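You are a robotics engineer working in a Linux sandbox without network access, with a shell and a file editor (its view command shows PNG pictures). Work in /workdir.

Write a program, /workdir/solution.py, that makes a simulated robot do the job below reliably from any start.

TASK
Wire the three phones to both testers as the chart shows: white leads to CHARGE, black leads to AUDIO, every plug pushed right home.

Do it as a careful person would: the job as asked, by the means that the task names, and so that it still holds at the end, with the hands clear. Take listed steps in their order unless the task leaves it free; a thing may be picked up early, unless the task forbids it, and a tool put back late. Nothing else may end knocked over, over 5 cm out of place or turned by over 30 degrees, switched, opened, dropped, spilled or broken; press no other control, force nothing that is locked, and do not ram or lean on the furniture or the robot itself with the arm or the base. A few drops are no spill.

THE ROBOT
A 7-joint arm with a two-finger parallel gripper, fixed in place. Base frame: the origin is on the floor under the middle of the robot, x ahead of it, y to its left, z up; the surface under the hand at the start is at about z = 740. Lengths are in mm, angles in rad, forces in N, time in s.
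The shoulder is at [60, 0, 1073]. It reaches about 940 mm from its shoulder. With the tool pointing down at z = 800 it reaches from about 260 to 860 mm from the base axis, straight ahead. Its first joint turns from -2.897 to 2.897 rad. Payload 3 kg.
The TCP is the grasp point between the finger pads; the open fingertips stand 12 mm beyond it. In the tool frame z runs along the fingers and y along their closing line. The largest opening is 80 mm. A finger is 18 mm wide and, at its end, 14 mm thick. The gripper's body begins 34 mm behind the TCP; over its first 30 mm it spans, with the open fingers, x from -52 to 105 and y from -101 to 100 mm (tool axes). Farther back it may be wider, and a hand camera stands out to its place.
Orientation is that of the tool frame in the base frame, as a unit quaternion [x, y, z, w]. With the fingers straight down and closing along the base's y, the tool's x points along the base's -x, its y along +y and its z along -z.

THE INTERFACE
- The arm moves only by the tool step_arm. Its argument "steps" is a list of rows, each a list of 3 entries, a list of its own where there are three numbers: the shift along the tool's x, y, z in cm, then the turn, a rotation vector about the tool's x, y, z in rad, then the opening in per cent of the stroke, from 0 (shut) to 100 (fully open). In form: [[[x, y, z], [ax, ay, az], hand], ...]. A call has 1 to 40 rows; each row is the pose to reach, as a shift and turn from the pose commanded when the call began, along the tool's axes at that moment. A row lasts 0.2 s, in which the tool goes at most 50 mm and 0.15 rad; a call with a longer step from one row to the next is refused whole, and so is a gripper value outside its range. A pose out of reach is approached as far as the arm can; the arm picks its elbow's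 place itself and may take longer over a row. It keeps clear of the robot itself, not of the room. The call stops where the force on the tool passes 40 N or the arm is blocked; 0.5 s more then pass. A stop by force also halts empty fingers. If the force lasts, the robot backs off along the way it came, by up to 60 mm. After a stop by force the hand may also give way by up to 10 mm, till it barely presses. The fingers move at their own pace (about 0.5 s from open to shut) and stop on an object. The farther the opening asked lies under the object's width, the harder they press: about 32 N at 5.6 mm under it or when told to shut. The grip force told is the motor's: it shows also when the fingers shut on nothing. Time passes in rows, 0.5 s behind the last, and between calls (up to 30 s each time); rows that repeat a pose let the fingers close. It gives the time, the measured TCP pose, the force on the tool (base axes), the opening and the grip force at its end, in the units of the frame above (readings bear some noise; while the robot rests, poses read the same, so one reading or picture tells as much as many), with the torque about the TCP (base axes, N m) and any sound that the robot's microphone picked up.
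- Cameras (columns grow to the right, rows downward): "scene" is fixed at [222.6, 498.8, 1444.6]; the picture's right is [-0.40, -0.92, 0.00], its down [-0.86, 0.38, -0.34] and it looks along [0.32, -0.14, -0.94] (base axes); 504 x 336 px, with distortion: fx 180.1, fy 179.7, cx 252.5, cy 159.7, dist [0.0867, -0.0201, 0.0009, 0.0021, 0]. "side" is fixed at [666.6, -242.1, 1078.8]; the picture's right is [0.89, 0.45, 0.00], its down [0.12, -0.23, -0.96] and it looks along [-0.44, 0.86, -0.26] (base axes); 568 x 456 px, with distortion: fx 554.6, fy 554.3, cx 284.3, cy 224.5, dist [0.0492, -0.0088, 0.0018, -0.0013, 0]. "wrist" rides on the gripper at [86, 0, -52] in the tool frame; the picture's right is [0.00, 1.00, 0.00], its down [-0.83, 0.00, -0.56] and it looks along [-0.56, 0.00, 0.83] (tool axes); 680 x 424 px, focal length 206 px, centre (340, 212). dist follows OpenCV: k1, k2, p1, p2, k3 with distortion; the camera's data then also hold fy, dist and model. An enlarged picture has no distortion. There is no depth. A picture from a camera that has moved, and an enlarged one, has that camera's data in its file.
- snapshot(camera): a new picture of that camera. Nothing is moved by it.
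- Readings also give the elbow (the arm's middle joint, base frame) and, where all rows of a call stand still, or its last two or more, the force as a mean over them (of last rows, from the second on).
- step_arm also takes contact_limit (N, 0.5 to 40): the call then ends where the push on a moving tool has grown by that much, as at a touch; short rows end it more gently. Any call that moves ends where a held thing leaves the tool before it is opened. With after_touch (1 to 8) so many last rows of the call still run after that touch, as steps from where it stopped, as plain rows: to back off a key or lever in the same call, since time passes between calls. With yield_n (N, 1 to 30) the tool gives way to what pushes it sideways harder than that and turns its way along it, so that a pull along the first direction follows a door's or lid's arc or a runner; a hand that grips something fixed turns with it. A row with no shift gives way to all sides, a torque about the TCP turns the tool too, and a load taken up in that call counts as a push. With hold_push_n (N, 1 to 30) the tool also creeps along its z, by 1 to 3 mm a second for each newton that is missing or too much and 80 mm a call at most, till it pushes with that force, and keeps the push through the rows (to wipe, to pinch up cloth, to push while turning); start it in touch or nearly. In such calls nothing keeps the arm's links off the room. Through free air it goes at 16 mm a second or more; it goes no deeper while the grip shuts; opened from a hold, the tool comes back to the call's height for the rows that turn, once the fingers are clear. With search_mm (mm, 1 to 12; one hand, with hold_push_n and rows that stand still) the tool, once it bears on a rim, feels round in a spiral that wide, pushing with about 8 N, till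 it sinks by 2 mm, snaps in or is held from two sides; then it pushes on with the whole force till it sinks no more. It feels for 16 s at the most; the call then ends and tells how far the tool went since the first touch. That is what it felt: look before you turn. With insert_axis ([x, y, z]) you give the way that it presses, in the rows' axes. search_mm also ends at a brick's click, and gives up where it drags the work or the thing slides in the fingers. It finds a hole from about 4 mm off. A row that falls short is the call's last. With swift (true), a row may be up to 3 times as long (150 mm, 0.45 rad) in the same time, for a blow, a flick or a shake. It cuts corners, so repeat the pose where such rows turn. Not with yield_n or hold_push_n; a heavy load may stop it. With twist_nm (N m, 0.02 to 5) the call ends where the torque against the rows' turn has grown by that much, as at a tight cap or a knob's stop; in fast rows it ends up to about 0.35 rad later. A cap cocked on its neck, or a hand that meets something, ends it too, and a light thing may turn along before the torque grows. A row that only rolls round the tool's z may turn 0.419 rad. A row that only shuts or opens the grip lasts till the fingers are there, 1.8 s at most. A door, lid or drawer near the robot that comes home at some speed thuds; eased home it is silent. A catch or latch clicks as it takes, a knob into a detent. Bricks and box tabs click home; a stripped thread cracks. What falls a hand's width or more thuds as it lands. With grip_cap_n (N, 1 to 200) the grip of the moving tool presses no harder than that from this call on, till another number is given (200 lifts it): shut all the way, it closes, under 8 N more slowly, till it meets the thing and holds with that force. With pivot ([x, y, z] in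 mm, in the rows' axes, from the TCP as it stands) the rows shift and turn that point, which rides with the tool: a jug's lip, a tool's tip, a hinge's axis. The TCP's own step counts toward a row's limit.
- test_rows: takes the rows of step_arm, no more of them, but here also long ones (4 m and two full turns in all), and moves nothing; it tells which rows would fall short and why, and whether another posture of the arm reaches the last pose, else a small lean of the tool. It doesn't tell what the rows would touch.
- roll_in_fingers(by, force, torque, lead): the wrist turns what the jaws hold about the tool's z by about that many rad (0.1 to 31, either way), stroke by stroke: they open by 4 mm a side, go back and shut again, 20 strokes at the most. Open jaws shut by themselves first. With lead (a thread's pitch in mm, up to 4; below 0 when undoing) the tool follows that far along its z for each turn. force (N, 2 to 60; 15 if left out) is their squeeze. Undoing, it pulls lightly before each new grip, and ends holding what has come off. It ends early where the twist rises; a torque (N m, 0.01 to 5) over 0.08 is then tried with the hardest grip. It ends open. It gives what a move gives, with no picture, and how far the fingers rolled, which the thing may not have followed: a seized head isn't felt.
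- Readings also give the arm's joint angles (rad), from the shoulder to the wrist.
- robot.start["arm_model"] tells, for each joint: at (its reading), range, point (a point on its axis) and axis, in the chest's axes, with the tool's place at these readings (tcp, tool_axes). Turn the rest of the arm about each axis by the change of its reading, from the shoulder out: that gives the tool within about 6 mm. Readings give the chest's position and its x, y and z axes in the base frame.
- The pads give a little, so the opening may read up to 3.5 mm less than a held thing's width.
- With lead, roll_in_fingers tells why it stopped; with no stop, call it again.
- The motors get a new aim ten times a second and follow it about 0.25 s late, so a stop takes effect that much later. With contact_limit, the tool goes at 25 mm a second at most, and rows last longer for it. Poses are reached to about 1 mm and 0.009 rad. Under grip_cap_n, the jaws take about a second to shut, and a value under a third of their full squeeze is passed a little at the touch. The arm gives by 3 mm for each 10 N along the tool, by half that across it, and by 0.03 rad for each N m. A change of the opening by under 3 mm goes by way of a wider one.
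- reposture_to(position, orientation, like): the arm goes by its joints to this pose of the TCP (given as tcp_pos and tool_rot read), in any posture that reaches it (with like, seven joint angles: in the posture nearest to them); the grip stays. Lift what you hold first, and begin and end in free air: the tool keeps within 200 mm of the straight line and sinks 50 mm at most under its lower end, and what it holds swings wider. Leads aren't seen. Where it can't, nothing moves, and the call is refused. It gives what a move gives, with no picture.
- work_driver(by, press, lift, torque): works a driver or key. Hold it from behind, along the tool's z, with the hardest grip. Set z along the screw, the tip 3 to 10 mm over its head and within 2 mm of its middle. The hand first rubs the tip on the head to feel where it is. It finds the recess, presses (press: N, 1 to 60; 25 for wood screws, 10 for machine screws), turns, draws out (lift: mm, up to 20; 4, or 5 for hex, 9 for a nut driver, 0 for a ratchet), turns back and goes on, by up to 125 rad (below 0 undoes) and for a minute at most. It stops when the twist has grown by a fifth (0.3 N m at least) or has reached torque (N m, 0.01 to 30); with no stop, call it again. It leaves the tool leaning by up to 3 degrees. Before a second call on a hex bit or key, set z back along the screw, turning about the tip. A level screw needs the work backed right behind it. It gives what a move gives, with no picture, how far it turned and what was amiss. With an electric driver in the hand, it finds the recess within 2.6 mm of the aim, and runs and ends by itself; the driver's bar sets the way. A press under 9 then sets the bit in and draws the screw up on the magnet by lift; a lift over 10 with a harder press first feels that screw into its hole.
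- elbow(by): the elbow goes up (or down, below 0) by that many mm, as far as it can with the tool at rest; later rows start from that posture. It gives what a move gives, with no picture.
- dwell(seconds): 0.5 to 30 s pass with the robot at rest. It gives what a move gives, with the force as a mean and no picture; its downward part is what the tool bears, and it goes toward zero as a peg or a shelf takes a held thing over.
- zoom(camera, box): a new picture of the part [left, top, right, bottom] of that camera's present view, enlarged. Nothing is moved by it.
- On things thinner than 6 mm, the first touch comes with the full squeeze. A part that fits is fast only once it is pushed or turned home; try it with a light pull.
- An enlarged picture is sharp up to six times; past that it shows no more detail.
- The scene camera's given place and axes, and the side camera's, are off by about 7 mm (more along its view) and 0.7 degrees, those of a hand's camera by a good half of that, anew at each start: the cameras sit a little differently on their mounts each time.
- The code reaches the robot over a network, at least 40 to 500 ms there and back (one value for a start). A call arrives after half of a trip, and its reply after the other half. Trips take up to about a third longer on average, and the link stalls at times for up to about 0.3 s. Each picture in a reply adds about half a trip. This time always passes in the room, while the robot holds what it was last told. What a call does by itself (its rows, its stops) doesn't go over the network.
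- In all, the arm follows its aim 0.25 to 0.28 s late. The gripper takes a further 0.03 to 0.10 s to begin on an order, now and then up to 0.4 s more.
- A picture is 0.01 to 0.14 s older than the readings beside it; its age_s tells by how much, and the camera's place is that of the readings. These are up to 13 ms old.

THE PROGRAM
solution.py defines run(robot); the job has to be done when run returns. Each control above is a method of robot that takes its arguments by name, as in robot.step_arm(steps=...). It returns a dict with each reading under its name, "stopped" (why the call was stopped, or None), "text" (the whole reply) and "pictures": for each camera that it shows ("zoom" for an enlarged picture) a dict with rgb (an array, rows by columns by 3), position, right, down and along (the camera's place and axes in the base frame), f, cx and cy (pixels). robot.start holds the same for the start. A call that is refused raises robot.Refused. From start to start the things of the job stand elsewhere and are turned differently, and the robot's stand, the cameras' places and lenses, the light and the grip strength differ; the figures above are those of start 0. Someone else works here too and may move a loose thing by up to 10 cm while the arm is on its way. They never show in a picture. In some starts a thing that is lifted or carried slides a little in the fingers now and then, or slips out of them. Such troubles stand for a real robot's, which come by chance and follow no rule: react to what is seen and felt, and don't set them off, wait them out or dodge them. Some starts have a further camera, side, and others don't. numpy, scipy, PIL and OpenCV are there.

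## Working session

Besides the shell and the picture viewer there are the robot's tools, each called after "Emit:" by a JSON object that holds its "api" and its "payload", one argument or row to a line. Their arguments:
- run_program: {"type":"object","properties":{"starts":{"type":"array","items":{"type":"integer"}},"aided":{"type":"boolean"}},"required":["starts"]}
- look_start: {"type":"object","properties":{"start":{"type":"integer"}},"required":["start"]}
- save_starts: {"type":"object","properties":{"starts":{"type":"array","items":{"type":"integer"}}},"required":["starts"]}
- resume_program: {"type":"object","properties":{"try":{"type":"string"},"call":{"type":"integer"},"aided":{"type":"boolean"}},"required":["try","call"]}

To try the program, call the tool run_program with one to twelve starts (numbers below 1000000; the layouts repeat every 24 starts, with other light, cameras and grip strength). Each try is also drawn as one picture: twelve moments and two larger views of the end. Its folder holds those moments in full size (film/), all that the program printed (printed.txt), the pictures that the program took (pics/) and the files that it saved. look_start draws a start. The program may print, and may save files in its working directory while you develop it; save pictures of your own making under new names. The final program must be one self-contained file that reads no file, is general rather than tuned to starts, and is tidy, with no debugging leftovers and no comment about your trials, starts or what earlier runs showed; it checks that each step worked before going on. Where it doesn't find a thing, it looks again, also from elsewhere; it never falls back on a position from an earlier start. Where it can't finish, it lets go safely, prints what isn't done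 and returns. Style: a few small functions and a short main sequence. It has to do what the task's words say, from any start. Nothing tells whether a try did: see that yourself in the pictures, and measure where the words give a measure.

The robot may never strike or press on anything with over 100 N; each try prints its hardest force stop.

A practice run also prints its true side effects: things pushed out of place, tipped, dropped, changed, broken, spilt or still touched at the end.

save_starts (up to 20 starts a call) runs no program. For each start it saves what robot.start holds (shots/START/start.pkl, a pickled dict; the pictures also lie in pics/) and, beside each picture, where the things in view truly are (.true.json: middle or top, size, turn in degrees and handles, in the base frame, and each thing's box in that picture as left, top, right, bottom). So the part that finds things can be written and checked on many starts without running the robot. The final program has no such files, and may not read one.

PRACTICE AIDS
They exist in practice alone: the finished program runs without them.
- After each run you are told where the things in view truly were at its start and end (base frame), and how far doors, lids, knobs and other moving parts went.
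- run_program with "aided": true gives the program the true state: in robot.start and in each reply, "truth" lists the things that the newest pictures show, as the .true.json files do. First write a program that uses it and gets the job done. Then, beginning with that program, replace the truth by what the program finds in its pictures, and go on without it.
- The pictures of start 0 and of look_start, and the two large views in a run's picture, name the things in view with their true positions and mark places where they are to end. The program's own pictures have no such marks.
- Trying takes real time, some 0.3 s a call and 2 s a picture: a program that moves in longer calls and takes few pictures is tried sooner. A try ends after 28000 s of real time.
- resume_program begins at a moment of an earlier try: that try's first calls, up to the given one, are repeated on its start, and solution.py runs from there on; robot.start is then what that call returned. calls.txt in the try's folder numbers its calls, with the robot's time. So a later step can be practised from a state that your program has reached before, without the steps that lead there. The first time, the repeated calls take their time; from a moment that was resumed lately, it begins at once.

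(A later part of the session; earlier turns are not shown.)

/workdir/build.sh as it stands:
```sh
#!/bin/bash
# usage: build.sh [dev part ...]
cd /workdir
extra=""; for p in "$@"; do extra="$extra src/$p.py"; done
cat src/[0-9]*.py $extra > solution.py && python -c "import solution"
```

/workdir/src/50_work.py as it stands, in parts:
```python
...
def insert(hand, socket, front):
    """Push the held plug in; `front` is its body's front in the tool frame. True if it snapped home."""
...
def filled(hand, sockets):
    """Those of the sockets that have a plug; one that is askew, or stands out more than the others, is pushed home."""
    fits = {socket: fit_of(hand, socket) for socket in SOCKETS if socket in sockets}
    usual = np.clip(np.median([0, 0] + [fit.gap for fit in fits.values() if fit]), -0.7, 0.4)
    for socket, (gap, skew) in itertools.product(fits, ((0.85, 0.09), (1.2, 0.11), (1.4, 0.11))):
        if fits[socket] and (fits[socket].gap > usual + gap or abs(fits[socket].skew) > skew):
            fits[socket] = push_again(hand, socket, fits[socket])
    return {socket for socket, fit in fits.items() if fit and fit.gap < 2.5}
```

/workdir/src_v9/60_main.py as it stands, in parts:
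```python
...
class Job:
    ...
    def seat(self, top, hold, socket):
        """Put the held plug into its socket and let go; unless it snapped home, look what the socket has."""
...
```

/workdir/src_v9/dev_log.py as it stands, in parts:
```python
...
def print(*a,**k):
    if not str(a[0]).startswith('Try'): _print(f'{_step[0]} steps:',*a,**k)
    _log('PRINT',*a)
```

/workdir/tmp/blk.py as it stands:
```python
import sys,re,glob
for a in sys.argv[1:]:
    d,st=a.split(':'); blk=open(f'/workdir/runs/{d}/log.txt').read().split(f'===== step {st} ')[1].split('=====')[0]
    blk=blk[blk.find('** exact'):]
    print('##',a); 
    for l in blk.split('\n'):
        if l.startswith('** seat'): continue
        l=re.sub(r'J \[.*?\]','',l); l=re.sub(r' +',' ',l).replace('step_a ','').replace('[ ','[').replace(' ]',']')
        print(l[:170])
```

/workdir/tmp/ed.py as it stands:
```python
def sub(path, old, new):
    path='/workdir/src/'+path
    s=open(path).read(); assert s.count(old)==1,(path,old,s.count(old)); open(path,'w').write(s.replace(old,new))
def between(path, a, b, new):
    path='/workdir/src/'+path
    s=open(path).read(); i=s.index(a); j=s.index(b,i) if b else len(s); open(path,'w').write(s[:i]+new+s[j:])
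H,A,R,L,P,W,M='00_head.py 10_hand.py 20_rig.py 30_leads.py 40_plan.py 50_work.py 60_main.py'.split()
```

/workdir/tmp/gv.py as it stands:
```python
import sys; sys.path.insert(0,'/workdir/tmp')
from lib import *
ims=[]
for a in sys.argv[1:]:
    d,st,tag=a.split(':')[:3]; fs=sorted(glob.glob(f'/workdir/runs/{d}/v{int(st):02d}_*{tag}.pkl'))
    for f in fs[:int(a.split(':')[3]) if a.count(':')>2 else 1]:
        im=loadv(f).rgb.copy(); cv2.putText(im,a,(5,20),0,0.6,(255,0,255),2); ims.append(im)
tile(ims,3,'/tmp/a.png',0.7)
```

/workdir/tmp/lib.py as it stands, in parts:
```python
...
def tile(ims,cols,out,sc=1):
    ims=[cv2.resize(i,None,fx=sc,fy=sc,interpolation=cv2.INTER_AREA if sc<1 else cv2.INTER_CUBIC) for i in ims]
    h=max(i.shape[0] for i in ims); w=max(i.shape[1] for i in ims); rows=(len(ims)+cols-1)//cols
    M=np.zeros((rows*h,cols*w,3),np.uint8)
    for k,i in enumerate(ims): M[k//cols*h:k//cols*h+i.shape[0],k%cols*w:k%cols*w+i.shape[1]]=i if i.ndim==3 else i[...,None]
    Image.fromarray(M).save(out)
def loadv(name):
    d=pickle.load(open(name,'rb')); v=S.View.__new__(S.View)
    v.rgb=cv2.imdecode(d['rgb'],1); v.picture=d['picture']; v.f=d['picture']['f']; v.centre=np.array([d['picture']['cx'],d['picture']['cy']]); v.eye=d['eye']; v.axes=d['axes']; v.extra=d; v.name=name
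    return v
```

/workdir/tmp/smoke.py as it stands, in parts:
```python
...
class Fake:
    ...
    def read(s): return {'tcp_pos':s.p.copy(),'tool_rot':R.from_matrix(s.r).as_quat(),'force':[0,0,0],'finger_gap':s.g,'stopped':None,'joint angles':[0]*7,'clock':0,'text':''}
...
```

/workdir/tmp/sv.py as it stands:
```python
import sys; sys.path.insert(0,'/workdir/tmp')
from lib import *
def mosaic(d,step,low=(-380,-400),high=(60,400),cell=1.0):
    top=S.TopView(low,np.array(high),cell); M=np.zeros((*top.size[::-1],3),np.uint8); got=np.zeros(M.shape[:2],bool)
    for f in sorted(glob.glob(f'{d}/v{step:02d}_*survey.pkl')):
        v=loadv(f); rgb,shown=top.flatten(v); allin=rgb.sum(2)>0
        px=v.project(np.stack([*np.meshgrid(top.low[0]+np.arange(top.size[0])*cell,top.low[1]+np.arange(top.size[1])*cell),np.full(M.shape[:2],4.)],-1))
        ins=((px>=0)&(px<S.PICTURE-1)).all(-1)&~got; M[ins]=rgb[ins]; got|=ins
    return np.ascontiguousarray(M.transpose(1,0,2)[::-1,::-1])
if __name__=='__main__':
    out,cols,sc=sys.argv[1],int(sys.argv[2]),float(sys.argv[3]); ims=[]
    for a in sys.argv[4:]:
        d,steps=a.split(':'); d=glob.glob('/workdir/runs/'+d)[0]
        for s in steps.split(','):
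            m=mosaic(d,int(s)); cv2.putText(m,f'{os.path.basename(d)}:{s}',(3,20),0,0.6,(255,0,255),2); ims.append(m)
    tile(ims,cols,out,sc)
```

View /workdir/runs/027_start212/film.png

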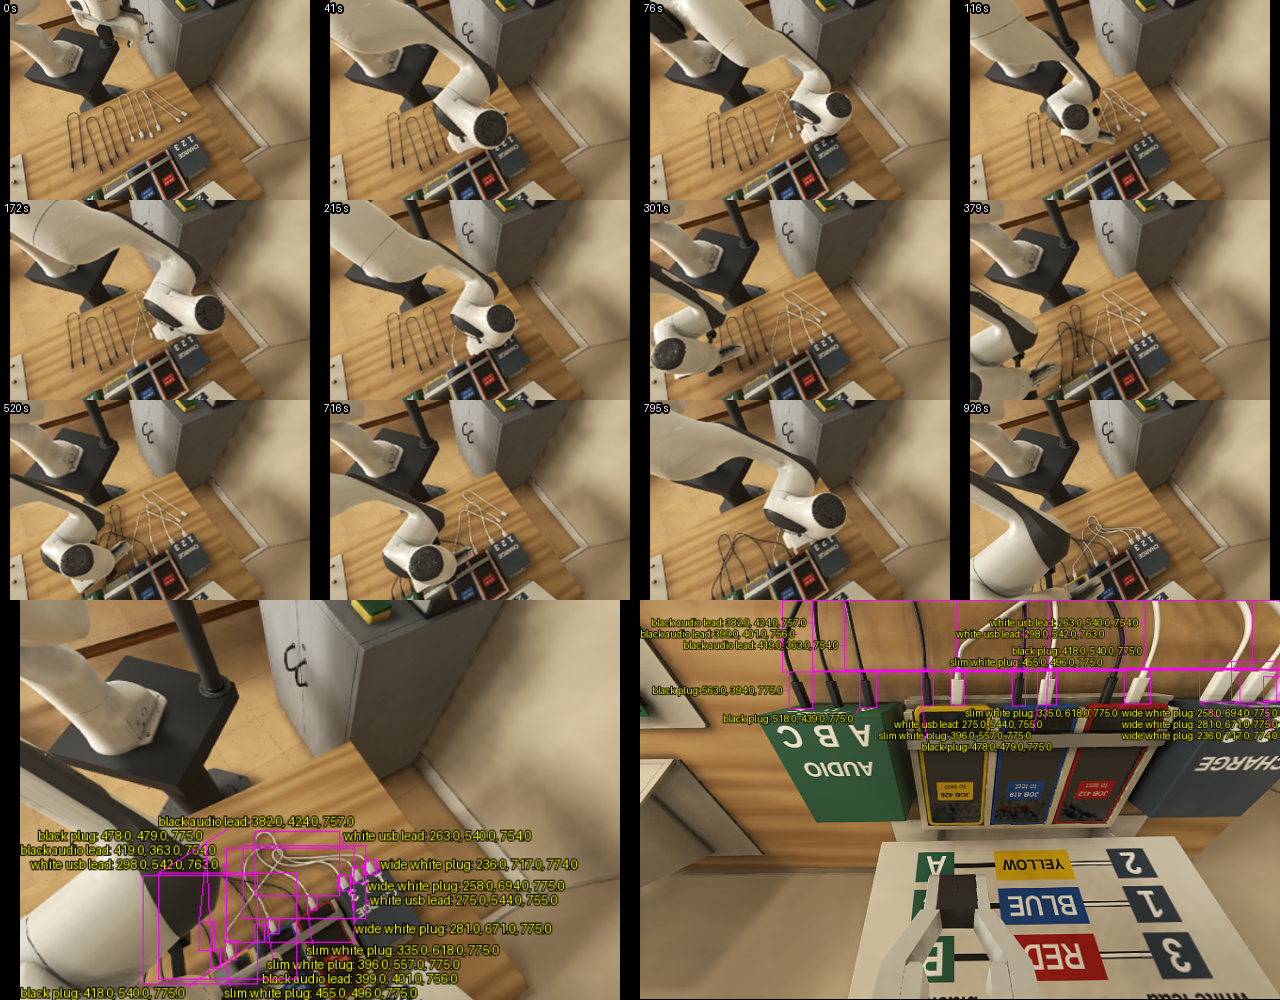

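```bash
cd /workdir/tmp; cat > fin.py <<'EOF'
import sys,re,glob,numpy as np
for pat in sys.argv[1:]:
  for d in sorted(glob.glob('/workdir/runs/'+pat)):
    t=open(d+'/log.txt').read()
    if 'All twelve' not in t: continue
    F={}
    for m in re.finditer(r'\*\* seat \[(\S+)\] (\S+) sk(\S+)',t.split('===== step ')[-1]): F.setdefault(m[1],[]).append((float(m[2]),int(m[3])))
    med=np.median([v[-1][0] for v in F.values()])
    print(d.split('/')[-1],f'median {med:.2f}',' '.join(f'{k}:'+'>'.join(f'{g:.1f}/{s}' for g,s in v) for k,v in F.items() if max(g for g,s in v)>med+0.6 or abs(v[-1][1])>3))
EOF
python fin.py '02[2347]*'; python gv.py 027_start212:14:seat:14 >/dev/null; python - <<'EOF'
import sys; sys.path.insert(0,'/workdir/tmp')
from lib import *
fs=sorted(glob.glob('/workdir/runs/027_start212/v14_*seat.pkl'))
f2=sorted(glob.glob('/workdir/runs/027_start220/v37_*seat.pkl'))
tile([loadv(f).rgb for f in [fs[4],fs[5],fs[-1],fs[-2],f2[-12],f2[-4]]],3,'/tmp/a.png',0.75)
EOF
```

```text
022_start100 median nan 
022_start103 median nan 
022_start105 median nan 
022_start113 median nan 
022_start117 median nan 
022_start118 median nan 
022_start96 median nan 
022_start98 median nan 
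023_start122 median nan 
023_start123 median nan 
023_start124 median nan 
023_start130 median nan 
023_start132 median nan 
023_start133 median nan 
023_start134 median nan 
023_start141 median nan 
023_start142 median nan 
023_start143 median nan 
024_start148 median -0.10 
024_start151 median -0.05 j-166:1.4/0>0.1/2
024_start154 median 0.15 
024_start156 median 0.05 w230:1.0/3 w166:0.9/5 s-83:1.6/-8>0.8/0 j62:-0.2/5
024_start158 median 0.00 w166:0.7/2
024_start163 median -0.20 w166:0.8/2
024_start165 median -0.05 w198:0.6/0
024_start166 median -0.40 w230:0.5/-3 w198:1.1/2>-0.2/0 w166:0.6/5
024_start175 median -0.50 j-24:5.1/0>4.3/0>5.5/0>-0.6/0>-0.8/0 j-198:0.5/0>0.6/0
024_start180 median 0.30 s3:1.4/-3>0.3/2
024_start190 median -0.25 s-83:0.7/-3 j-198:0.7/0
027_start200 median 0.00 s3:1.0/1>0.1/0
027_start202 median -0.15 
027_start204 median -0.30 w230:0.4/2 w166:0.8/5>0.0/-1
027_start206 median -0.45 w198:0.1/0>0.2/0 j-110:0.2/1>0.4/2 j-198:1.0/0>-0.3/0>-0.5/0
027_start208 median 0.05 w230:0.7/1 w198:1.0/1>0.8/1
027_start211 median -0.25 
027_start212 median 0.15 w230:1.0/3>0.7/0 s-83:1.5/-7>1.1/-5
027_start213 median 0.05 w230:0.9/1>0.1/1 w198:1.4/-2>0.6/-2
027_start214 median -0.10 
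027_start220 median 0.20 w230:0.4/5>0.3/5 j-110:1.4/2>0.4/2>0.6/1 j-230:1.6/0>0.1/0>-0.2/0
027_start223 median -0.15 w230:0.6/0 w198:0.9/6>-0.2/-1
numpy/_core/fromnumeric.py:3860: RuntimeWarning: Mean of empty slice.
  return _methods._mean(a, axis=axis, dtype=dtype,
numpy/_core/_methods.py:144: RuntimeWarning: invalid value encountered in scalar divide
  ret = ret.dtype.type(ret / rcount)
```

View /tmp/a.png

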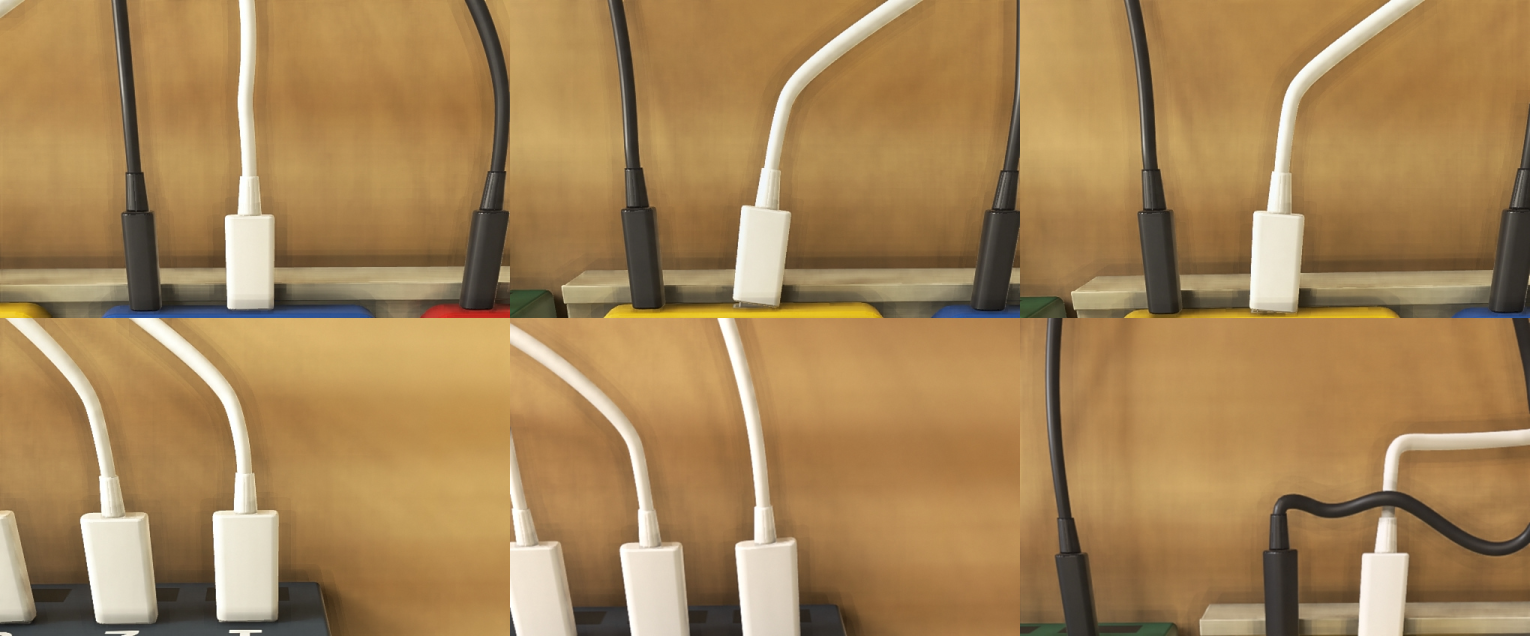

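```bash
cd /workdir/tmp; python - <<'EOF'
import re,glob
out=[]
for d in sorted(glob.glob('/workdir/runs/0[12]*')):
    try: t=open(d+'/log.txt').read()
    except: continue
    for m in re.finditer(r'\*\* push again (\S+) \[?\s*([-\d.]+)(.*?)\*\* seat \S+ (\S+)',t,re.S):
        out.append((float(m[2]),m[1],m[4],','.join(re.findall(r'heard: ([^|\n]*)',m[3])),'STOP' if 'STOP' in m[3] else '',d[-12:]))
print(' ; '.join(f'{o[0]}>{o[2]} {o[1]} {o[3]}{o[4]}' for o in sorted(out)))
EOF
python blk.py 027_start204:15 | sed -E 's/J \[[^]]*\]//' | cut -c1-220 | grep -B8 -A6 STOP; grep -n -B6 -A4 "STOP" ../runs/027_start204/log.txt | grep -v search_ | grep -B6 -A4 STOP | sed -E 's/J \[[^]]*\]//' | cut -c1-220;  grep -B3 "passed its limit" ../runs/027_start220/log.txt | sed -E 's/J \[[^]]*\]//' | cut -c1-220
```

```text
0.2>-0.40 [w198]  ; 0.3>0.00 [s89]  ; 0.8>0.00 [w166]  ; 0.9>0.70 [w166] STOP ; 0.9>-0.20 [w198]  ; 0.9>-0.3 [w230]  ; 0.9>0.10 [w230]  ; 1.0>-0.30 [j-198]  ; 1.0>0.10 [s3]  ; 1.0>0.80 [w198]  ; 1.0>0.70 [w230]  ; 1.1>1.4 [s-83]  ; 1.1>-0.1 [s3]  ; 1.1>0.1 [s3]  ; 1.1>0.0 [s89]  ; 1.1>0.3 [w166]  ; 1.1>-0.20 [w198]  ; 1.1>1.1 [w198]  ; 1.2>0.2 [s3]  ; 1.2>-0.2 [s89]  ; 1.2>0.1 [w166]  ; 1.2>0.6 [w166]  ; 1.2>1.1 [w166]  ; 1.2>0.6 [w198]  ; 1.2>0.4 [w230]  ; 1.3>-0.1 [j-24]  ; 1.3>0.0 [s-83]  ; 1.3>0.0 [s89]  ; 1.3>0.6 [w166]  ; 1.3>0.5 [w230]  ; 1.4>0.40 [j-110]  ; 1.4>0.10 [j-166]  ; 1.4>0.4 [s-83]  ; 1.4>0.3 [s3]  ; 1.4>0.30 [s3]  ; 1.4>0.7 [w166]  ; 1.4>0.60 [w198]  ; 1.5>1.10 [s-83]  ; 1.5>0.3 [w166]  ; 1.5>0.6 [w198]  ; 1.5>0.8 [w198]  ; 1.5>0.7 [w230]  ; 1.6>0.10 [j-230]  ; 1.6>0.80 [s-83]  ; 1.6>0.6 [s89]  ; 1.6>0.7 [w198] STOP ; 1.7>1.40 [j-110]  ; 1.7>1.70 [j-110]  ; 1.7>2.2 [j-110]  ; 1.7>-0.1 [s89]  ; 1.7>0.2 [w230] snap  ; 1.8>1.5 [w198]  ; 1.8>1.8 [w198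]  ; 1.9>0.30 [s3]  ; 1.9>1.5 [w230]  ; 2.0>0.1 [w166] snap  ; 2.2>2.3 [j-110]  ; 2.2>1.2 [s89]  ; 2.3>2.8 [j-110]  ; 2.4>-0.5 [s3]  ; 2.4>-0.1 [s89]  ; 2.5>1.1 [w198]  ; 2.6>-0.1 [j-166]  ; 2.6>1.1 [s3]  ; 2.9>0.5 [s3]  ; 3.1>0.1 [w230]  ; 3.4>0.50 [s3] snap  ; 3.8>-0.2 [j-198]  ; 4.2>-0.1 [w198] snap  ; 4.3>-0.60 [j-24] snap  ; 5.0>14.9 [j-198]  ; 5.6>3.8 [j-166]  ; 6.7>0.7 [w198]  ; 8.1>7.0 [j-166]  ; 8.4>3.5 [w198]  ; 8.5>8.3 [j-166]  ; 9.7>-0.2 [w230]  ; 9.9>9.9 [w230]  ; 9.9>9.9 [w230]  ; 9.9>9.9 [w230]  ; 9.9>9.9 [w230]  ; 9.9>9.9 [w230]  ; 9.9>9.9 [w230]  ; 9.9>9.9 [w230]  ; 9.9>9.9 [w230]  ; 9.9>9.9 [w230]  ; 9.9>9.9 [w230]  ; 9.9>9.9 [w230]  ; 9.9>9.9 [w230]  ; 9.9>9.9 [w230]  ; 9.9>9.9 [w230]  ; 9.9>9.9 [w230]  ; 9.9>9.9 [w230]  ; 9.9>9.9 [w230]  ; 9.9>9.9 [w230]  ; 13.7>14.5 [j62]  ; 14.5>14.9 [j62]  ; 14.9>0.0 [j-166]  ; 14.9>0.3 [j-198]  ; 14.9>0.3 [j-198]  ; 14.9>14.7 [j62] 
501-510 t848 step_a n6 contact=3 pos [-34.8 167.4  44.6] h0 F [-1.1  0.8  0.2] gap 14.1 G0.0   
502-511 t850 step_a n5  pos [-34.8 167.3  44.7] h0 F [ 0.  -0.2  0.1] gap 4.0 G21.9   
503-512 t851 step_a n2 contact=12 pos [-34.7 166.3  44.8] h0 F [ 0.1  1.6 -0.2] gap 3.8 G22.3   
504-513 t853 step_a n7 contact=20 pos [-33.4 166.6  43.3] h0 F [-5.  -0.5  0.5] gap 4.0 G21.4  touch 
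505-514 t854 step_a n1  pos [-33.6 166.3  43.7] h0 F [-4.5 -0.3  0. ] gap 4.0 G22.0   
506-515 t856 step_a n3  pos [-33.2 166.6  45. ] h0 F [-1.7  0.7  0.3] gap 10.3 G5.3   
507:516 t857 step_a n3  pos [-35.9 166.3  56.5] h0 F [-0.1 -1.   0.2] gap 8.1 G0.1  STOP stopped in row 3: the held thing left the tool; the commanded pose is now the measured one 
508-517 t859 step_a n1 grip_ca=200.0 pos [-35.9 166.5  56.4] h0 F [ 0.2  0.2 -0.1] gap 35.0 G0.0   
509-518 t861 step_a n5 contact=6 pos [-34.8 165.6 100.4] h0 F [-1.1 -0.1 -0.9] gap 35.0 G0.1   
510-519 t863 step_a n5  pos [ 37.2 164.9 199.7] h0 F [0.5 0.1 0.6] gap 0.0 G17.5   
511-** seat [w166] 0.70 sk3 
1136 t1842 step_a n6 contact=8.6 pos [-12.5 -23.9  45.6] h-0 F [-1.1 -0.1  1.4] gap 7.1 G34.8  touch 
1137 t1843 step_a n1  pos [-12.6 -24.   45.5] h-0 F [-0.7  0.3  2.1] gap 7.1 G35.1   
1138 t1843 step_a n1  pos [-12.7 -24.   45.4] h-0 F [-0.8  0.   0.5] gap 7.1 G35.2   
1139 t1856 step_a n4 hold_pu=10 search_=5.0 insert_=[-0.9  0.   0.4] pos [ 26.9 -22.8  60.4] h-0 F [-5.9 -0.2  2.4] gap 7.1 G34.9  STOP stopped in row 4: the force on the tool passed its limit at 40 N (the readings are f
   TEXT mean force: [-4.02, -4.33, 2.37] | the tool went since the first touch: [27.2, 28.6, 15.0] | stops so far: 1, the hardest at 40 N | stopped in row 4: the force on the tool passed its limit at 40 N (the readings a
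```

```bash
cd /workdir/tmp; python - <<'EOF'
from ed import *
sub(W,'((0.85, 0.09), (1.2, 0.11), (1.4, 0.11))','((0.85, 0.09), (0.9, 0.09), (1.2, 0.11))')
EOF
cd ..; ./build.sh dev_common dev_log; timeout 500 python tmp/smoke.py 1 2 2>&1 | tail -2 | cut -c1-100; mkdir -p src_v10; cp src/*.py src_v10/
```

```text
these sockets are still empty: [('wide', 230.0), ('wide', 198.0), ('wide', 166.0), ('slim', 89.0), (
```

Emit:
{"api": "run_program", "payload": {
  "starts": [240,241,242,243,245,246,249,251,253,257,258,263]
}}

```text
start 240: the program ran to its end; ended at 779 s after 533 calls; force stops 1, the hardest at 40 N; side effects: none; picture: runs/028_start240/film.png
truly, at the start (base frame, mm): white usb lead middle [69.0, 596.0, 743.0]; wide white plug middle [120.0, 713.0, 744.0], turned -30.0 degrees; slim white plug middle [148.0, 693.0, 743.0], turned -37.0 degrees; white usb lead middle [98.0, 587.0, 744.0]; wide white plug middle [192.0, 672.0, 744.0], turned -56.0 degrees; slim white plug middle [215.0, 637.0, 743.0], turned -58.0 degrees; white usb lead middle [172.0, 467.0, 742.0]; wide white plug middle [264.0, 555.0, 744.0], turned -56.0 degrees; slim white plug middle [287.0, 520.0, 743.0], turned -56.0 degrees; black audio lead middle [264.0, 381.0, 742.0]; black plug middle [311.0, 488.0, 744.0], turned -48.0 degrees; black plug middle [360.0, 483.0, 744.0], turned -34.0 degrees; black audio lead middle [302.0, 333.0, 743.0]; black plug middle [389.0, 428.0, 744.0], turned -48.0 degrees; black plug middle [414.0, 398.0, 744.0], turned -60.0 degrees; black audio lead middle [450.0, 238.0, 742.0]
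truly, at the end (base frame, mm): white usb lead middle [241.0, 606.0, 763.0]; wide white plug middle [200.0, 752.0, 775.0], turned -44.0 degrees; slim white plug middle [362.0, 592.0, 775.0], turned -45.0 degrees; white usb lead middle [230.0, 573.0, 754.0]; wide white plug middle [246.0, 706.0, 775.0], turned -44.0 degrees; slim white plug middle [300.0, 653.0, 775.0], turned -46.0 degrees; white usb lead middle [263.0, 554.0, 757.0]; wide white plug middle [223.0, 728.0, 775.0], turned -42.0 degrees; slim white plug middle [422.0, 532.0, 775.0], turned -45.0 degrees; black audio lead middle [374.0, 418.0, 757.0]; black plug middle [383.0, 574.0, 775.0], turned -44.0 degrees; black plug middle [528.0, 429.0, 775.0], turned -45.0 degrees; black audio lead middle [360.0, 425.0, 755.0]; black plug middle [443.0, 515.0, 775.0], turned -45.0 degrees; black plug middle [483.0, 474.0, 775.0], turned -45.0 degrees; black audio lead middle [350.0, 477.0, 761.0]
15 steps: All twelve plugs are home.

start 241: the program ran to its end; ended at 937 s after 626 calls; force stops 1, the hardest at 40 N; side effects: none; picture: runs/028_start241/film.png
truly, at the start (base frame, mm): white usb lead middle [155.0, 648.0, 742.0]; wide white plug middle [246.0, 736.0, 744.0], turned -56.0 degrees; slim white plug middle [270.0, 701.0, 743.0], turned -56.0 degrees; white usb lead middle [313.0, 391.0, 742.0]; wide white plug middle [363.0, 508.0, 744.0], turned -33.0 degrees; slim white plug middle [398.0, 485.0, 743.0], turned -33.0 degrees; white usb lead middle [277.0, 521.0, 742.0]; wide white plug middle [358.0, 619.0, 744.0], turned -49.0 degrees; slim white plug middle [385.0, 587.0, 743.0], turned -49.0 degrees; black audio lead middle [330.0, 461.0, 746.0]; black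 plug middle [447.0, 517.0, 744.0], turned -76.0 degrees; black plug middle [457.0, 476.0, 744.0], turned -76.0 degrees; black audio lead middle [468.0, 301.0, 744.0]; black plug middle [509.0, 424.0, 744.0], turned -28.0 degrees; black plug middle [545.0, 406.0, 744.0], turned -29.0 degrees; black audio lead middle [468.0, 315.0, 743.0]
truly, at the end (base frame, mm): white usb lead middle [383.0, 544.0, 767.0]; wide white plug middle [329.0, 693.0, 775.0], turned -42.0 degrees; slim white plug middle [528.0, 496.0, 775.0], turned -45.0 degrees; white usb lead middle [316.0, 554.0, 756.0]; wide white plug middle [306.0, 717.0, 774.0], turned -45.0 degrees; slim white plug middle [467.0, 557.0, 775.0], turned -47.0 degrees; white usb lead middle [293.0, 557.0, 753.0]; wide white plug middle [352.0, 671.0, 775.0], turned -45.0 degrees; slim white plug middle [406.0, 617.0, 774.0], turned -45.0 degrees; black audio lead middle [440.0, 432.0, 758.0]; black plug middle [428.0, 600.0, 775.0], turned -45.0 degrees; black plug middle [611.0, 417.0, 775.0], turned -45.0 degrees; black audio lead middle [486.0, 364.0, 756.0]; black plug middle [549.0, 479.0, 775.0], turned -45.0 degrees; black plug middle [589.0, 439.0, 775.0], turned -45.0 degrees; black audio lead middle [489.0, 395.0, 760.0]
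18 steps: All twelve plugs are home.

start 242: the program ran to its end; ended at 755 s after 484 calls; force stops 0; side effects: none; picture: runs/028_start242/film.png
truly, at the start (base frame, mm): white usb lead middle [522.0, 383.0, 742.0]; wide white plug middle [649.0, 388.0, 744.0], turned -97.0 degrees; slim white plug middle [644.0, 346.0, 743.0], turned -97.0 degrees; white usb lead middle [437.0, 243.0, 742.0]; wide white plug middle [562.0, 265.0, 744.0], turned -89.0 degrees; slim white plug middle [562.0, 223.0, 743.0], turned -89.0 degrees; white usb lead middle [487.0, 138.0, 742.0]; wide white plug middle [612.0, 162.0, 744.0], turned -89.0 degrees; slim white plug middle [613.0, 120.0, 743.0], turned -89.0 degrees; black audio lead middle [481.0, 62.0, 742.0]; black plug middle [611.0, 72.0, 744.0], turned -95.0 degrees; black plug middle [607.0, 30.0, 744.0], turned -95.0 degrees; black audio lead middle [453.0, -16.0, 742.0]; black plug middle [583.0, -20.0, 744.0], turned -101.0 degrees; black plug middle [574.0, -61.0, 744.0], turned -101.0 degrees; black audio lead middle [536.0, -220.0, 742.0]
truly, at the end (base frame, mm): white usb lead middle [599.0, 174.0, 762.0]; wide white plug middle [673.0, 307.0, 775.0], turned -89.0 degrees; slim white plug middle [674.0, 27.0, 775.0], turned -91.0 degrees; white usb lead middle [551.0, 235.0, 754.0]; wide white plug middle [673.0, 276.0, 775.0], turned -90.0 degrees; slim white plug middle [674.0, 199.0, 775.0], turned -91.0 degrees; white usb lead middle [569.0, 213.0, 759.0]; wide white plug middle [674.0, 340.0, 775.0], turned -90.0 degrees; slim white plug middle [674.0, 112.0, 775.0], turned -90.0 degrees; black audio lead middle [560.0, -16.0, 756.0]; black plug middle [677.0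, 85.0, 775.0], turned -89.0 degrees; black plug middle [677.0, -120.0, 775.0], turned -90.0 degrees; black audio lead middle [560.0, 10.0, 756.0]; black plug middle [677.0, 0.0, 775.0], turned -90.0 degrees; black plug middle [677.0, -56.0, 775.0], turned -90.0 degrees; black audio lead middle [577.0, 35.0, 764.0]
14 steps: All twelve plugs are home.

start 243: the program ran to its end; ended at 1649 s after 876 calls; force stops 0; side effects: none; picture: runs/028_start243/film.png
truly, at the start (base frame, mm): white usb lead middle [72.0, 706.0, 742.0]; wide white plug middle [190.0, 752.0, 744.0], turned -78.0 degrees; slim white plug middle [199.0, 711.0, 743.0], turned -78.0 degrees; white usb lead middle [167.0, 593.0, 742.0]; wide white plug middle [242.0, 696.0, 744.0], turned -46.0 degrees; slim white plug middle [271.0, 666.0, 743.0], turned -46.0 degrees; white usb lead middle [237.0, 546.0, 742.0]; wide white plug middle [314.0, 647.0, 744.0], turned -47.0 degrees; slim white plug middle [343.0, 616.0, 743.0], turned -47.0 degrees; black audio lead middle [298.0, 457.0, 743.0]; black plug middle [364.0, 566.0, 744.0], turned -47.0 degrees; black plug middle [394.0, 545.0, 744.0], turned -43.0 degrees; black audio lead middle [316.0, 433.0, 744.0]; black plug middle [425.0, 504.0, 744.0], turned -64.0 degrees; black plug middle [441.0, 466.0, 744.0], turned -63.0 degrees; black audio lead middle [325.0, 358.0, 742.0]
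truly, at the end (base frame, mm): white usb lead middle [271.0, 614.0, 760.0]; wide white plug middle [236.0, 787.0, 775.0], turned -44.0 degrees; slim white plug middle [396.0, 628.0, 774.0], turned -45.0 degrees; white usb lead middle [285.0, 596.0, 759.0]; wide white plug middle [258.0, 765.0, 775.0], turned -44.0 degrees; slim white plug middle [457.0, 567.0, 775.0], turned -47.0 degrees; white usb lead middle [215.0, 637.0, 752.0]; wide white plug middle [281.0, 742.0, 775.0], turned -45.0 degrees; slim white plug middle [335.0, 688.0, 774.0], turned -47.0 degrees; black audio lead middle [427.0, 504.0, 765.0]; black plug middle [479.0, 550.0, 775.0], turned -45.0 degrees; black plug middle [563.0, 465.0, 775.0], turned -45.0 degrees; black audio lead middle [415.0, 475.0, 753.0]; black plug middle [418.0, 610.0, 775.0], turned -44.0 degrees; black plug middle [518.0, 510.0, 775.0], turned -44.0 degrees; black audio lead middle [403.0, 526.0, 755.0]
24 steps: All twelve plugs are home.

start 245: the program ran to its end; ended at 828 s after 554 calls; force stops 0; side effects: none; picture: runs/028_start245/film.png
truly, at the start (base frame, mm): white usb lead middle [84.0, 691.0, 742.0]; wide white plug middle [167.0, 787.0, 744.0], turned -50.0 degrees; slim white plug middle [194.0, 755.0, 743.0], turned -50.0 degrees; white usb lead middle [132.0, 601.0, 742.0]; wide white plug middle [238.0, 671.0, 744.0], turned -66.0 degrees; slim white plug middle [255.0, 632.0, 743.0], turned -66.0 degrees; white usb lead middle [212.0, 503.0, 742.0]; wide white plug middle [306.0, 588.0, 744.0], turned -58.0 degrees; slim white plug middle [329.0, 553.0, 743.0], turned -58.0 degrees; black audio lead middle [279.0, 459.0, 742.0]; black plug middle [372.0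, 549.0, 744.0], turned -56.0 degrees; black plug middle [396.0, 515.0, 744.0], turned -56.0 degrees; black audio lead middle [339.0, 404.0, 742.0]; black plug middle [441.0, 485.0, 744.0], turned -61.0 degrees; black plug middle [461.0, 448.0, 744.0], turned -61.0 degrees; black audio lead middle [557.0, 389.0, 742.0]
truly, at the end (base frame, mm): white usb lead middle [238.0, 628.0, 758.0]; wide white plug middle [236.0, 788.0, 775.0], turned -45.0 degrees; slim white plug middle [397.0, 627.0, 775.0], turned -45.0 degrees; white usb lead middle [233.0, 619.0, 754.0]; wide white plug middle [281.0, 742.0, 775.0], turned -44.0 degrees; slim white plug middle [335.0, 688.0, 775.0], turned -46.0 degrees; white usb lead middle [287.0, 593.0, 758.0]; wide white plug middle [259.0, 764.0, 775.0], turned -42.0 degrees; slim white plug middle [457.0, 567.0, 775.0], turned -46.0 degrees; black audio lead middle [402.0, 471.0, 757.0]; black plug middle [418.0, 610.0, 775.0], turned -45.0 degrees; black plug middle [564.0, 465.0, 775.0], turned -45.0 degrees; black audio lead middle [399.0, 455.0, 754.0]; black plug middle [479.0, 550.0, 775.0], turned -45.0 degrees; black plug middle [518.0, 510.0, 775.0], turned -45.0 degrees; black audio lead middle [389.0, 509.0, 762.0]
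15 steps: All twelve plugs are home.

start 246: the program ran to its end; ended at 1575 s after 1055 calls; force stops 1, the hardest at 40 N; side effects: none; picture: runs/028_start246/film.png
truly, at the start (base frame, mm): white usb lead middle [117.0, 677.0, 742.0]; wide white plug middle [236.0, 722.0, 744.0], turned -79.0 degrees; slim white plug middle [244.0, 681.0, 743.0], turned -79.0 degrees; white usb lead middle [188.0, 540.0, 742.0]; wide white plug middle [263.0, 643.0, 744.0], turned -46.0 degrees; slim white plug middle [292.0, 613.0, 743.0], turned -46.0 degrees; white usb lead middle [289.0, 477.0, 742.0]; wide white plug middle [356.0, 585.0, 744.0], turned -41.0 degrees; slim white plug middle [387.0, 557.0, 743.0], turned -41.0 degrees; black audio lead middle [363.0, 417.0, 742.0]; black plug middle [425.0, 531.0, 744.0], turned -37.0 degrees; black plug middle [458.0, 506.0, 744.0], turned -37.0 degrees; black audio lead middle [424.0, 348.0, 742.0]; black plug middle [484.0, 463.0, 744.0], turned -37.0 degrees; black plug middle [518.0, 438.0, 744.0], turned -37.0 degrees; black audio lead middle [428.0, 256.0, 742.0]
truly, at the end (base frame, mm): white usb lead middle [356.0, 552.0, 760.0]; wide white plug middle [294.0, 729.0, 775.0], turned -42.0 degrees; slim white plug middle [492.0, 531.0, 775.0], turned -44.0 degrees; white usb lead middle [261.0, 590.0, 753.0]; wide white plug middle [316.0, 706.0, 775.0], turned -44.0 degrees; slim white plug middle [371.0, 652.0, 775.0], turned -45.0 degrees; white usb lead middle [286.0, 597.0, 757.0]; wide white plug middle [271.0, 752.0, 775.0], turned -45.0 degrees; slim white plug middle [432.0, 591.0, 774.0], turned -45.0 degrees; black audio lead middle [443.0, 479.0, 760.0];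 black plug middle [453.0, 574.0, 775.0], turned -43.0 degrees; black plug middle [598.0, 430.0, 775.0], turned 134.0 degrees; black audio lead middle [460.0, 394.0, 753.0]; black plug middle [513.0, 515.0, 775.0], turned -45.0 degrees; black plug middle [553.0, 475.0, 775.0], turned -45.0 degrees; black audio lead middle [408.0, 467.0, 758.0]
28 steps: All twelve plugs are home.

start 249: the program ran to its end; ended at 846 s after 489 calls; force stops 0; side effects: none; picture: runs/028_start249/film.png
truly, at the start (base frame, mm): white usb lead middle [94.0, 689.0, 742.0]; wide white plug middle [177.0, 784.0, 744.0], turned -51.0 degrees; slim white plug middle [204.0, 752.0, 743.0], turned -51.0 degrees; white usb lead middle [141.0, 496.0, 742.0]; wide white plug middle [236.0, 580.0, 744.0], turned -58.0 degrees; slim white plug middle [258.0, 545.0, 743.0], turned -58.0 degrees; white usb lead middle [223.0, 420.0, 743.0]; wide white plug middle [287.0, 525.0, 744.0], turned -51.0 degrees; slim white plug middle [325.0, 502.0, 744.0], turned -42.0 degrees; black audio lead middle [272.0, 422.0, 743.0]; black plug middle [375.0, 502.0, 744.0], turned -62.0 degrees; black plug middle [394.0, 465.0, 744.0], turned -63.0 degrees; black audio lead middle [390.0, 331.0, 743.0]; black plug middle [455.0, 440.0, 744.0], turned -43.0 degrees; black plug middle [490.0, 418.0, 744.0], turned -35.0 degrees; black audio lead middle [322.0, 244.0, 742.0]
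truly, at the end (base frame, mm): white usb lead middle [313.0, 548.0, 767.0]; wide white plug middle [258.0, 694.0, 775.0], turned -44.0 degrees; slim white plug middle [458.0, 495.0, 774.0], turned -45.0 degrees; white usb lead middle [226.0, 554.0, 753.0]; wide white plug middle [281.0, 671.0, 775.0], turned -44.0 degrees; slim white plug middle [336.0, 617.0, 775.0], turned -45.0 degrees; white usb lead middle [261.0, 545.0, 757.0]; wide white plug middle [235.0, 716.0, 775.0], turned -45.0 degrees; slim white plug middle [397.0, 556.0, 775.0], turned -44.0 degrees; black audio lead middle [397.0, 406.0, 758.0]; black plug middle [418.0, 540.0, 775.0], turned -45.0 degrees; black plug middle [564.0, 394.0, 775.0], turned -45.0 degrees; black audio lead middle [397.0, 387.0, 754.0]; black plug middle [479.0, 478.0, 775.0], turned -44.0 degrees; black plug middle [518.0, 439.0, 775.0], turned -45.0 degrees; black audio lead middle [378.0, 427.0, 758.0]
13 steps: All twelve plugs are home.

start 251: the program ran to its end; ended at 778 s after 483 calls; force stops 0; side effects: none; picture: runs/028_start251/film.png
truly, at the start (base frame, mm): white usb lead middle [671.0, 376.0, 742.0]; wide white plug middle [784.0, 435.0, 744.0], turned -72.0 degrees; slim white plug middle [797.0, 395.0, 743.0], turned -72.0 degrees; white usb lead middle [568.0, 309.0, 742.0]; wide white plug middle [693.0, 288.0, 744.0], turned -109.0 degrees; slim white plug middle [679.0, 248.0, 743.0], turned -109.0 degrees; white usb lead middle [557.0, 170.0, 742.0]; wide white plug middle [684.0, 173.0, 744.0], turned -99.0 degrees; slim white plug middle [678.0, 131.0, 743.0], turned -99.0 degrees; black audio lead middle [572.0, 38.0, 742.0]; black plug middle [689.0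, 97.0, 744.0], turned -73.0 degrees; black plug middle [701.0, 57.0, 744.0], turned -73.0 degrees; black audio lead middle [579.0, -90.0, 742.0]; black plug middle [668.0, 4.0, 744.0], turned -60.0 degrees; black plug middle [697.0, -35.0, 744.0], turned -58.0 degrees; black audio lead middle [534.0, -67.0, 744.0]
truly, at the end (base frame, mm): white usb lead middle [714.0, 167.0, 769.0]; wide white plug middle [773.0, 308.0, 776.0], turned -89.0 degrees; slim white plug middle [774.0, 26.0, 775.0], turned -90.0 degrees; white usb lead middle [652.0, 225.0, 753.0]; wide white plug middle [773.0, 275.0, 775.0], turned -88.0 degrees; slim white plug middle [774.0, 199.0, 775.0], turned -90.0 degrees; white usb lead middle [663.0, 227.0, 757.0]; wide white plug middle [774.0, 340.0, 775.0], turned -90.0 degrees; slim white plug middle [774.0, 114.0, 775.0], turned -91.0 degrees; black audio lead middle [669.0, 43.0, 757.0]; black plug middle [777.0, 172.0, 775.0], turned -90.0 degrees; black plug middle [777.0, -88.0, 775.0], turned -90.0 degrees; black audio lead middle [654.0, -46.0, 753.0]; black plug middle [777.0, 0.0, 775.0], turned -90.0 degrees; black plug middle [777.0, -56.0, 775.0], turned -90.0 degrees; black audio lead middle [677.0, -17.0, 759.0]
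13 steps: All twelve plugs are home.

start 253: the program ran to its end; ended at 633 s after 450 calls; force stops 0; side effects: none; picture: runs/028_start253/film.png
truly, at the start (base frame, mm): white usb lead middle [130.0, 531.0, 742.0]; wide white plug middle [192.0, 642.0, 744.0], turned -39.0 degrees; slim white plug middle [225.0, 616.0, 743.0], turned -39.0 degrees; white usb lead middle [185.0, 463.0, 742.0]; wide white plug middle [263.0, 563.0, 744.0], turned -48.0 degrees; slim white plug middle [292.0, 532.0, 743.0], turned -47.0 degrees; white usb lead middle [253.0, 432.0, 744.0]; wide white plug middle [356.0, 505.0, 744.0], turned -66.0 degrees; slim white plug middle [376.0, 469.0, 743.0], turned -62.0 degrees; black audio lead middle [294.0, 408.0, 742.0]; black plug middle [418.0, 448.0, 744.0], turned -80.0 degrees; black plug middle [423.0, 407.0, 744.0], turned -79.0 degrees; black audio lead middle [371.0, 269.0, 742.0]; black plug middle [454.0, 369.0, 744.0], turned -49.0 degrees; black plug middle [482.0, 337.0, 744.0], turned -49.0 degrees; black audio lead middle [488.0, 168.0, 742.0]
truly, at the end (base frame, mm): white usb lead middle [352.0, 479.0, 762.0]; wide white plug middle [294.0, 658.0, 775.0], turned -44.0 degrees; slim white plug middle [492.0, 461.0, 774.0], turned -45.0 degrees; white usb lead middle [255.0, 524.0, 754.0]; wide white plug middle [316.0, 636.0, 775.0], turned -45.0 degrees; slim white plug middle [370.0, 583.0, 775.0], turned -45.0 degrees; white usb lead middle [289.0, 520.0, 759.0]; wide white plug middle [271.0, 682.0, 775.0], turned -45.0 degrees; slim white plug middle [431.0, 522.0, 775.0], turned -46.0 degrees; black audio lead middle [429.0, 395.0, 760.0]; black plug middle [453.0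, 505.0, 775.0], turned -45.0 degrees; black plug middle [599.0, 359.0, 775.0], turned -45.0 degrees; black audio lead middle [422.0, 380.0, 755.0]; black plug middle [514.0, 444.0, 775.0], turned -45.0 degrees; black plug middle [553.0, 404.0, 775.0], turned -45.0 degrees; black audio lead middle [421.0, 407.0, 760.0]
12 steps: All twelve plugs are home.

start 257: the program ran to its end; ended at 871 s after 480 calls; force stops 0; side effects: none; picture: runs/028_start257/film.png
truly, at the start (base frame, mm): white usb lead middle [151.0, 565.0, 742.0]; wide white plug middle [223.0, 670.0, 744.0], turned -44.0 degrees; slim white plug middle [253.0, 641.0, 743.0], turned -44.0 degrees; white usb lead middle [221.0, 480.0, 743.0]; wide white plug middle [295.0, 584.0, 744.0], turned -46.0 degrees; slim white plug middle [324.0, 554.0, 743.0], turned -46.0 degrees; white usb lead middle [252.0, 546.0, 742.0]; wide white plug middle [344.0, 638.0, 744.0], turned -54.0 degrees; slim white plug middle [364.0, 600.0, 743.0], turned -53.0 degrees; black audio lead middle [322.0, 432.0, 742.0]; black plug middle [431.0, 503.0, 744.0], turned -66.0 degrees; black plug middle [448.0, 465.0, 744.0], turned -66.0 degrees; black audio lead middle [348.0, 337.0, 742.0]; black plug middle [456.0, 409.0, 744.0], turned -65.0 degrees; black plug middle [473.0, 371.0, 744.0], turned -65.0 degrees; black audio lead middle [523.0, 264.0, 742.0]
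truly, at the end (base frame, mm): white usb lead middle [308.0, 558.0, 757.0]; wide white plug middle [306.0, 717.0, 775.0], turned -44.0 degrees; slim white plug middle [467.0, 557.0, 775.0], turned -45.0 degrees; white usb lead middle [310.0, 544.0, 755.0]; wide white plug middle [351.0, 671.0, 776.0], turned -44.0 degrees; slim white plug middle [407.0, 617.0, 775.0], turned -45.0 degrees; white usb lead middle [355.0, 526.0, 759.0]; wide white plug middle [328.0, 694.0, 775.0], turned -46.0 degrees; slim white plug middle [528.0, 496.0, 775.0], turned -45.0 degrees; black audio lead middle [463.0, 424.0, 756.0]; black plug middle [488.0, 540.0, 775.0], turned -45.0 degrees; black plug middle [634.0, 394.0, 775.0], turned -45.0 degrees; black audio lead middle [471.0, 383.0, 755.0]; black plug middle [549.0, 479.0, 775.0], turned -44.0 degrees; black plug middle [589.0, 439.0, 775.0], turned -45.0 degrees; black audio lead middle [459.0, 440.0, 760.0]
13 steps: All twelve plugs are home.

start 258: the program ran to its end; ended at 727 s after 439 calls; force stops 0; side effects: none; picture: runs/028_start258/film.png
truly, at the start (base frame, mm): white usb lead middle [153.0, 640.0, 742.0]; wide white plug middle [249.0, 724.0, 744.0], turned -59.0 degrees; slim white plug middle [271.0, 688.0, 743.0], turned -59.0 degrees; white usb lead middle [245.0, 475.0, 742.0]; wide white plug middle [328.0, 570.0, 744.0], turned -51.0 degrees; slim white plug middle [355.0, 538.0, 743.0], turned -51.0 degrees; white usb lead middle [299.0, 369.0, 742.0]; wide white plug middle [357.0, 482.0, 744.0], turned -37.0 degrees; slim white plug middle [391.0, 457.0, 743.0], turned -37.0 degrees; black audio lead middle [361.0, 339.0, 742.0]; black plug middle [442.0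, 440.0, 744.0], turned -48.0 degrees; black plug middle [470.0, 409.0, 744.0], turned -48.0 degrees; black audio lead middle [410.0, 250.0, 742.0]; black plug middle [473.0, 365.0, 744.0], turned -38.0 degrees; black plug middle [506.0, 338.0, 744.0], turned -39.0 degrees; black audio lead middle [418.0, 174.0, 743.0]
truly, at the end (base frame, mm): white usb lead middle [330.0, 513.0, 766.0]; wide white plug middle [307.0, 646.0, 775.0], turned -44.0 degrees; slim white plug middle [467.0, 486.0, 775.0], turned -46.0 degrees; white usb lead middle [401.0, 442.0, 764.0]; wide white plug middle [329.0, 623.0, 775.0], turned -44.0 degrees; slim white plug middle [528.0, 425.0, 775.0], turned -45.0 degrees; white usb lead middle [292.0, 487.0, 754.0]; wide white plug middle [352.0, 601.0, 775.0], turned -45.0 degrees; slim white plug middle [406.0, 547.0, 775.0], turned -45.0 degrees; black audio lead middle [468.0, 348.0, 759.0]; black plug middle [489.0, 469.0, 775.0], turned -44.0 degrees; black plug middle [634.0, 323.0, 775.0], turned -46.0 degrees; black audio lead middle [489.0, 292.0, 754.0]; black plug middle [549.0, 408.0, 775.0], turned -45.0 degrees; black plug middle [589.0, 368.0, 775.0], turned -45.0 degrees; black audio lead middle [450.0, 365.0, 764.0]
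12 steps: All twelve plugs are home.

start 263: the program ran to its end; ended at 1218 s after 690 calls; force stops 0; side effects: none; picture: runs/028_start263/film.png
truly, at the start (base frame, mm): white usb lead middle [-39.0, 654.0, 742.0]; wide white plug middle [25.0, 764.0, 744.0], turned -40.0 degrees; slim white plug middle [57.0, 737.0, 743.0], turned -40.0 degrees; white usb lead middle [110.0, 603.0, 743.0]; wide white plug middle [125.0, 729.0, 744.0], turned -18.0 degrees; slim white plug middle [166.0, 717.0, 743.0], turned -17.0 degrees; white usb lead middle [74.0, 613.0, 743.0]; wide white plug middle [192.0, 677.0, 744.0], turned -60.0 degrees; slim white plug middle [193.0, 619.0, 743.0], turned -74.0 degrees; black audio lead middle [180.0, 510.0, 742.0]; black plug middle [260.0, 612.0, 744.0], turned -47.0 degrees; black plug middle [288.0, 581.0, 744.0], turned -47.0 degrees; black audio lead middle [236.0, 401.0, 742.0]; black plug middle [298.0, 515.0, 744.0], turned -38.0 degrees; black plug middle [331.0, 490.0, 744.0], turned -38.0 degrees; black audio lead middle [495.0, 391.0, 742.0]
truly, at the end (base frame, mm): white usb lead middle [132.0, 664.0, 756.0]; wide white plug middle [130.0, 823.0, 775.0], turned -45.0 degrees; slim white plug middle [290.0, 663.0, 775.0], turned -46.0 degrees; white usb lead middle [179.0, 655.0, 759.0]; wide white plug middle [152.0, 800.0, 774.0], turned -45.0 degrees; slim white plug middle [351.0, 602.0, 774.0], turned -45.0 degrees; white usb lead middle [151.0, 660.0, 754.0]; wide white plug middle [175.0, 778.0, 775.0], turned -45.0 degrees; slim white plug middle [229.0, 724.0, 775.0], turned -45.0 degrees; black audio lead middle [277.0, 552.0, 760.0]; black plug middle [435.0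, 522.0, 775.0], turned -45.0 degrees; black plug middle [251.0, 707.0, 775.0], turned -45.0 degrees; black audio lead middle [303.0, 477.0, 753.0]; black plug middle [373.0, 585.0, 775.0], turned -45.0 degrees; black plug middle [412.0, 545.0, 775.0], turned -45.0 degrees; black audio lead middle [327.0, 498.0, 759.0]
19 steps: All twelve plugs are home.
```

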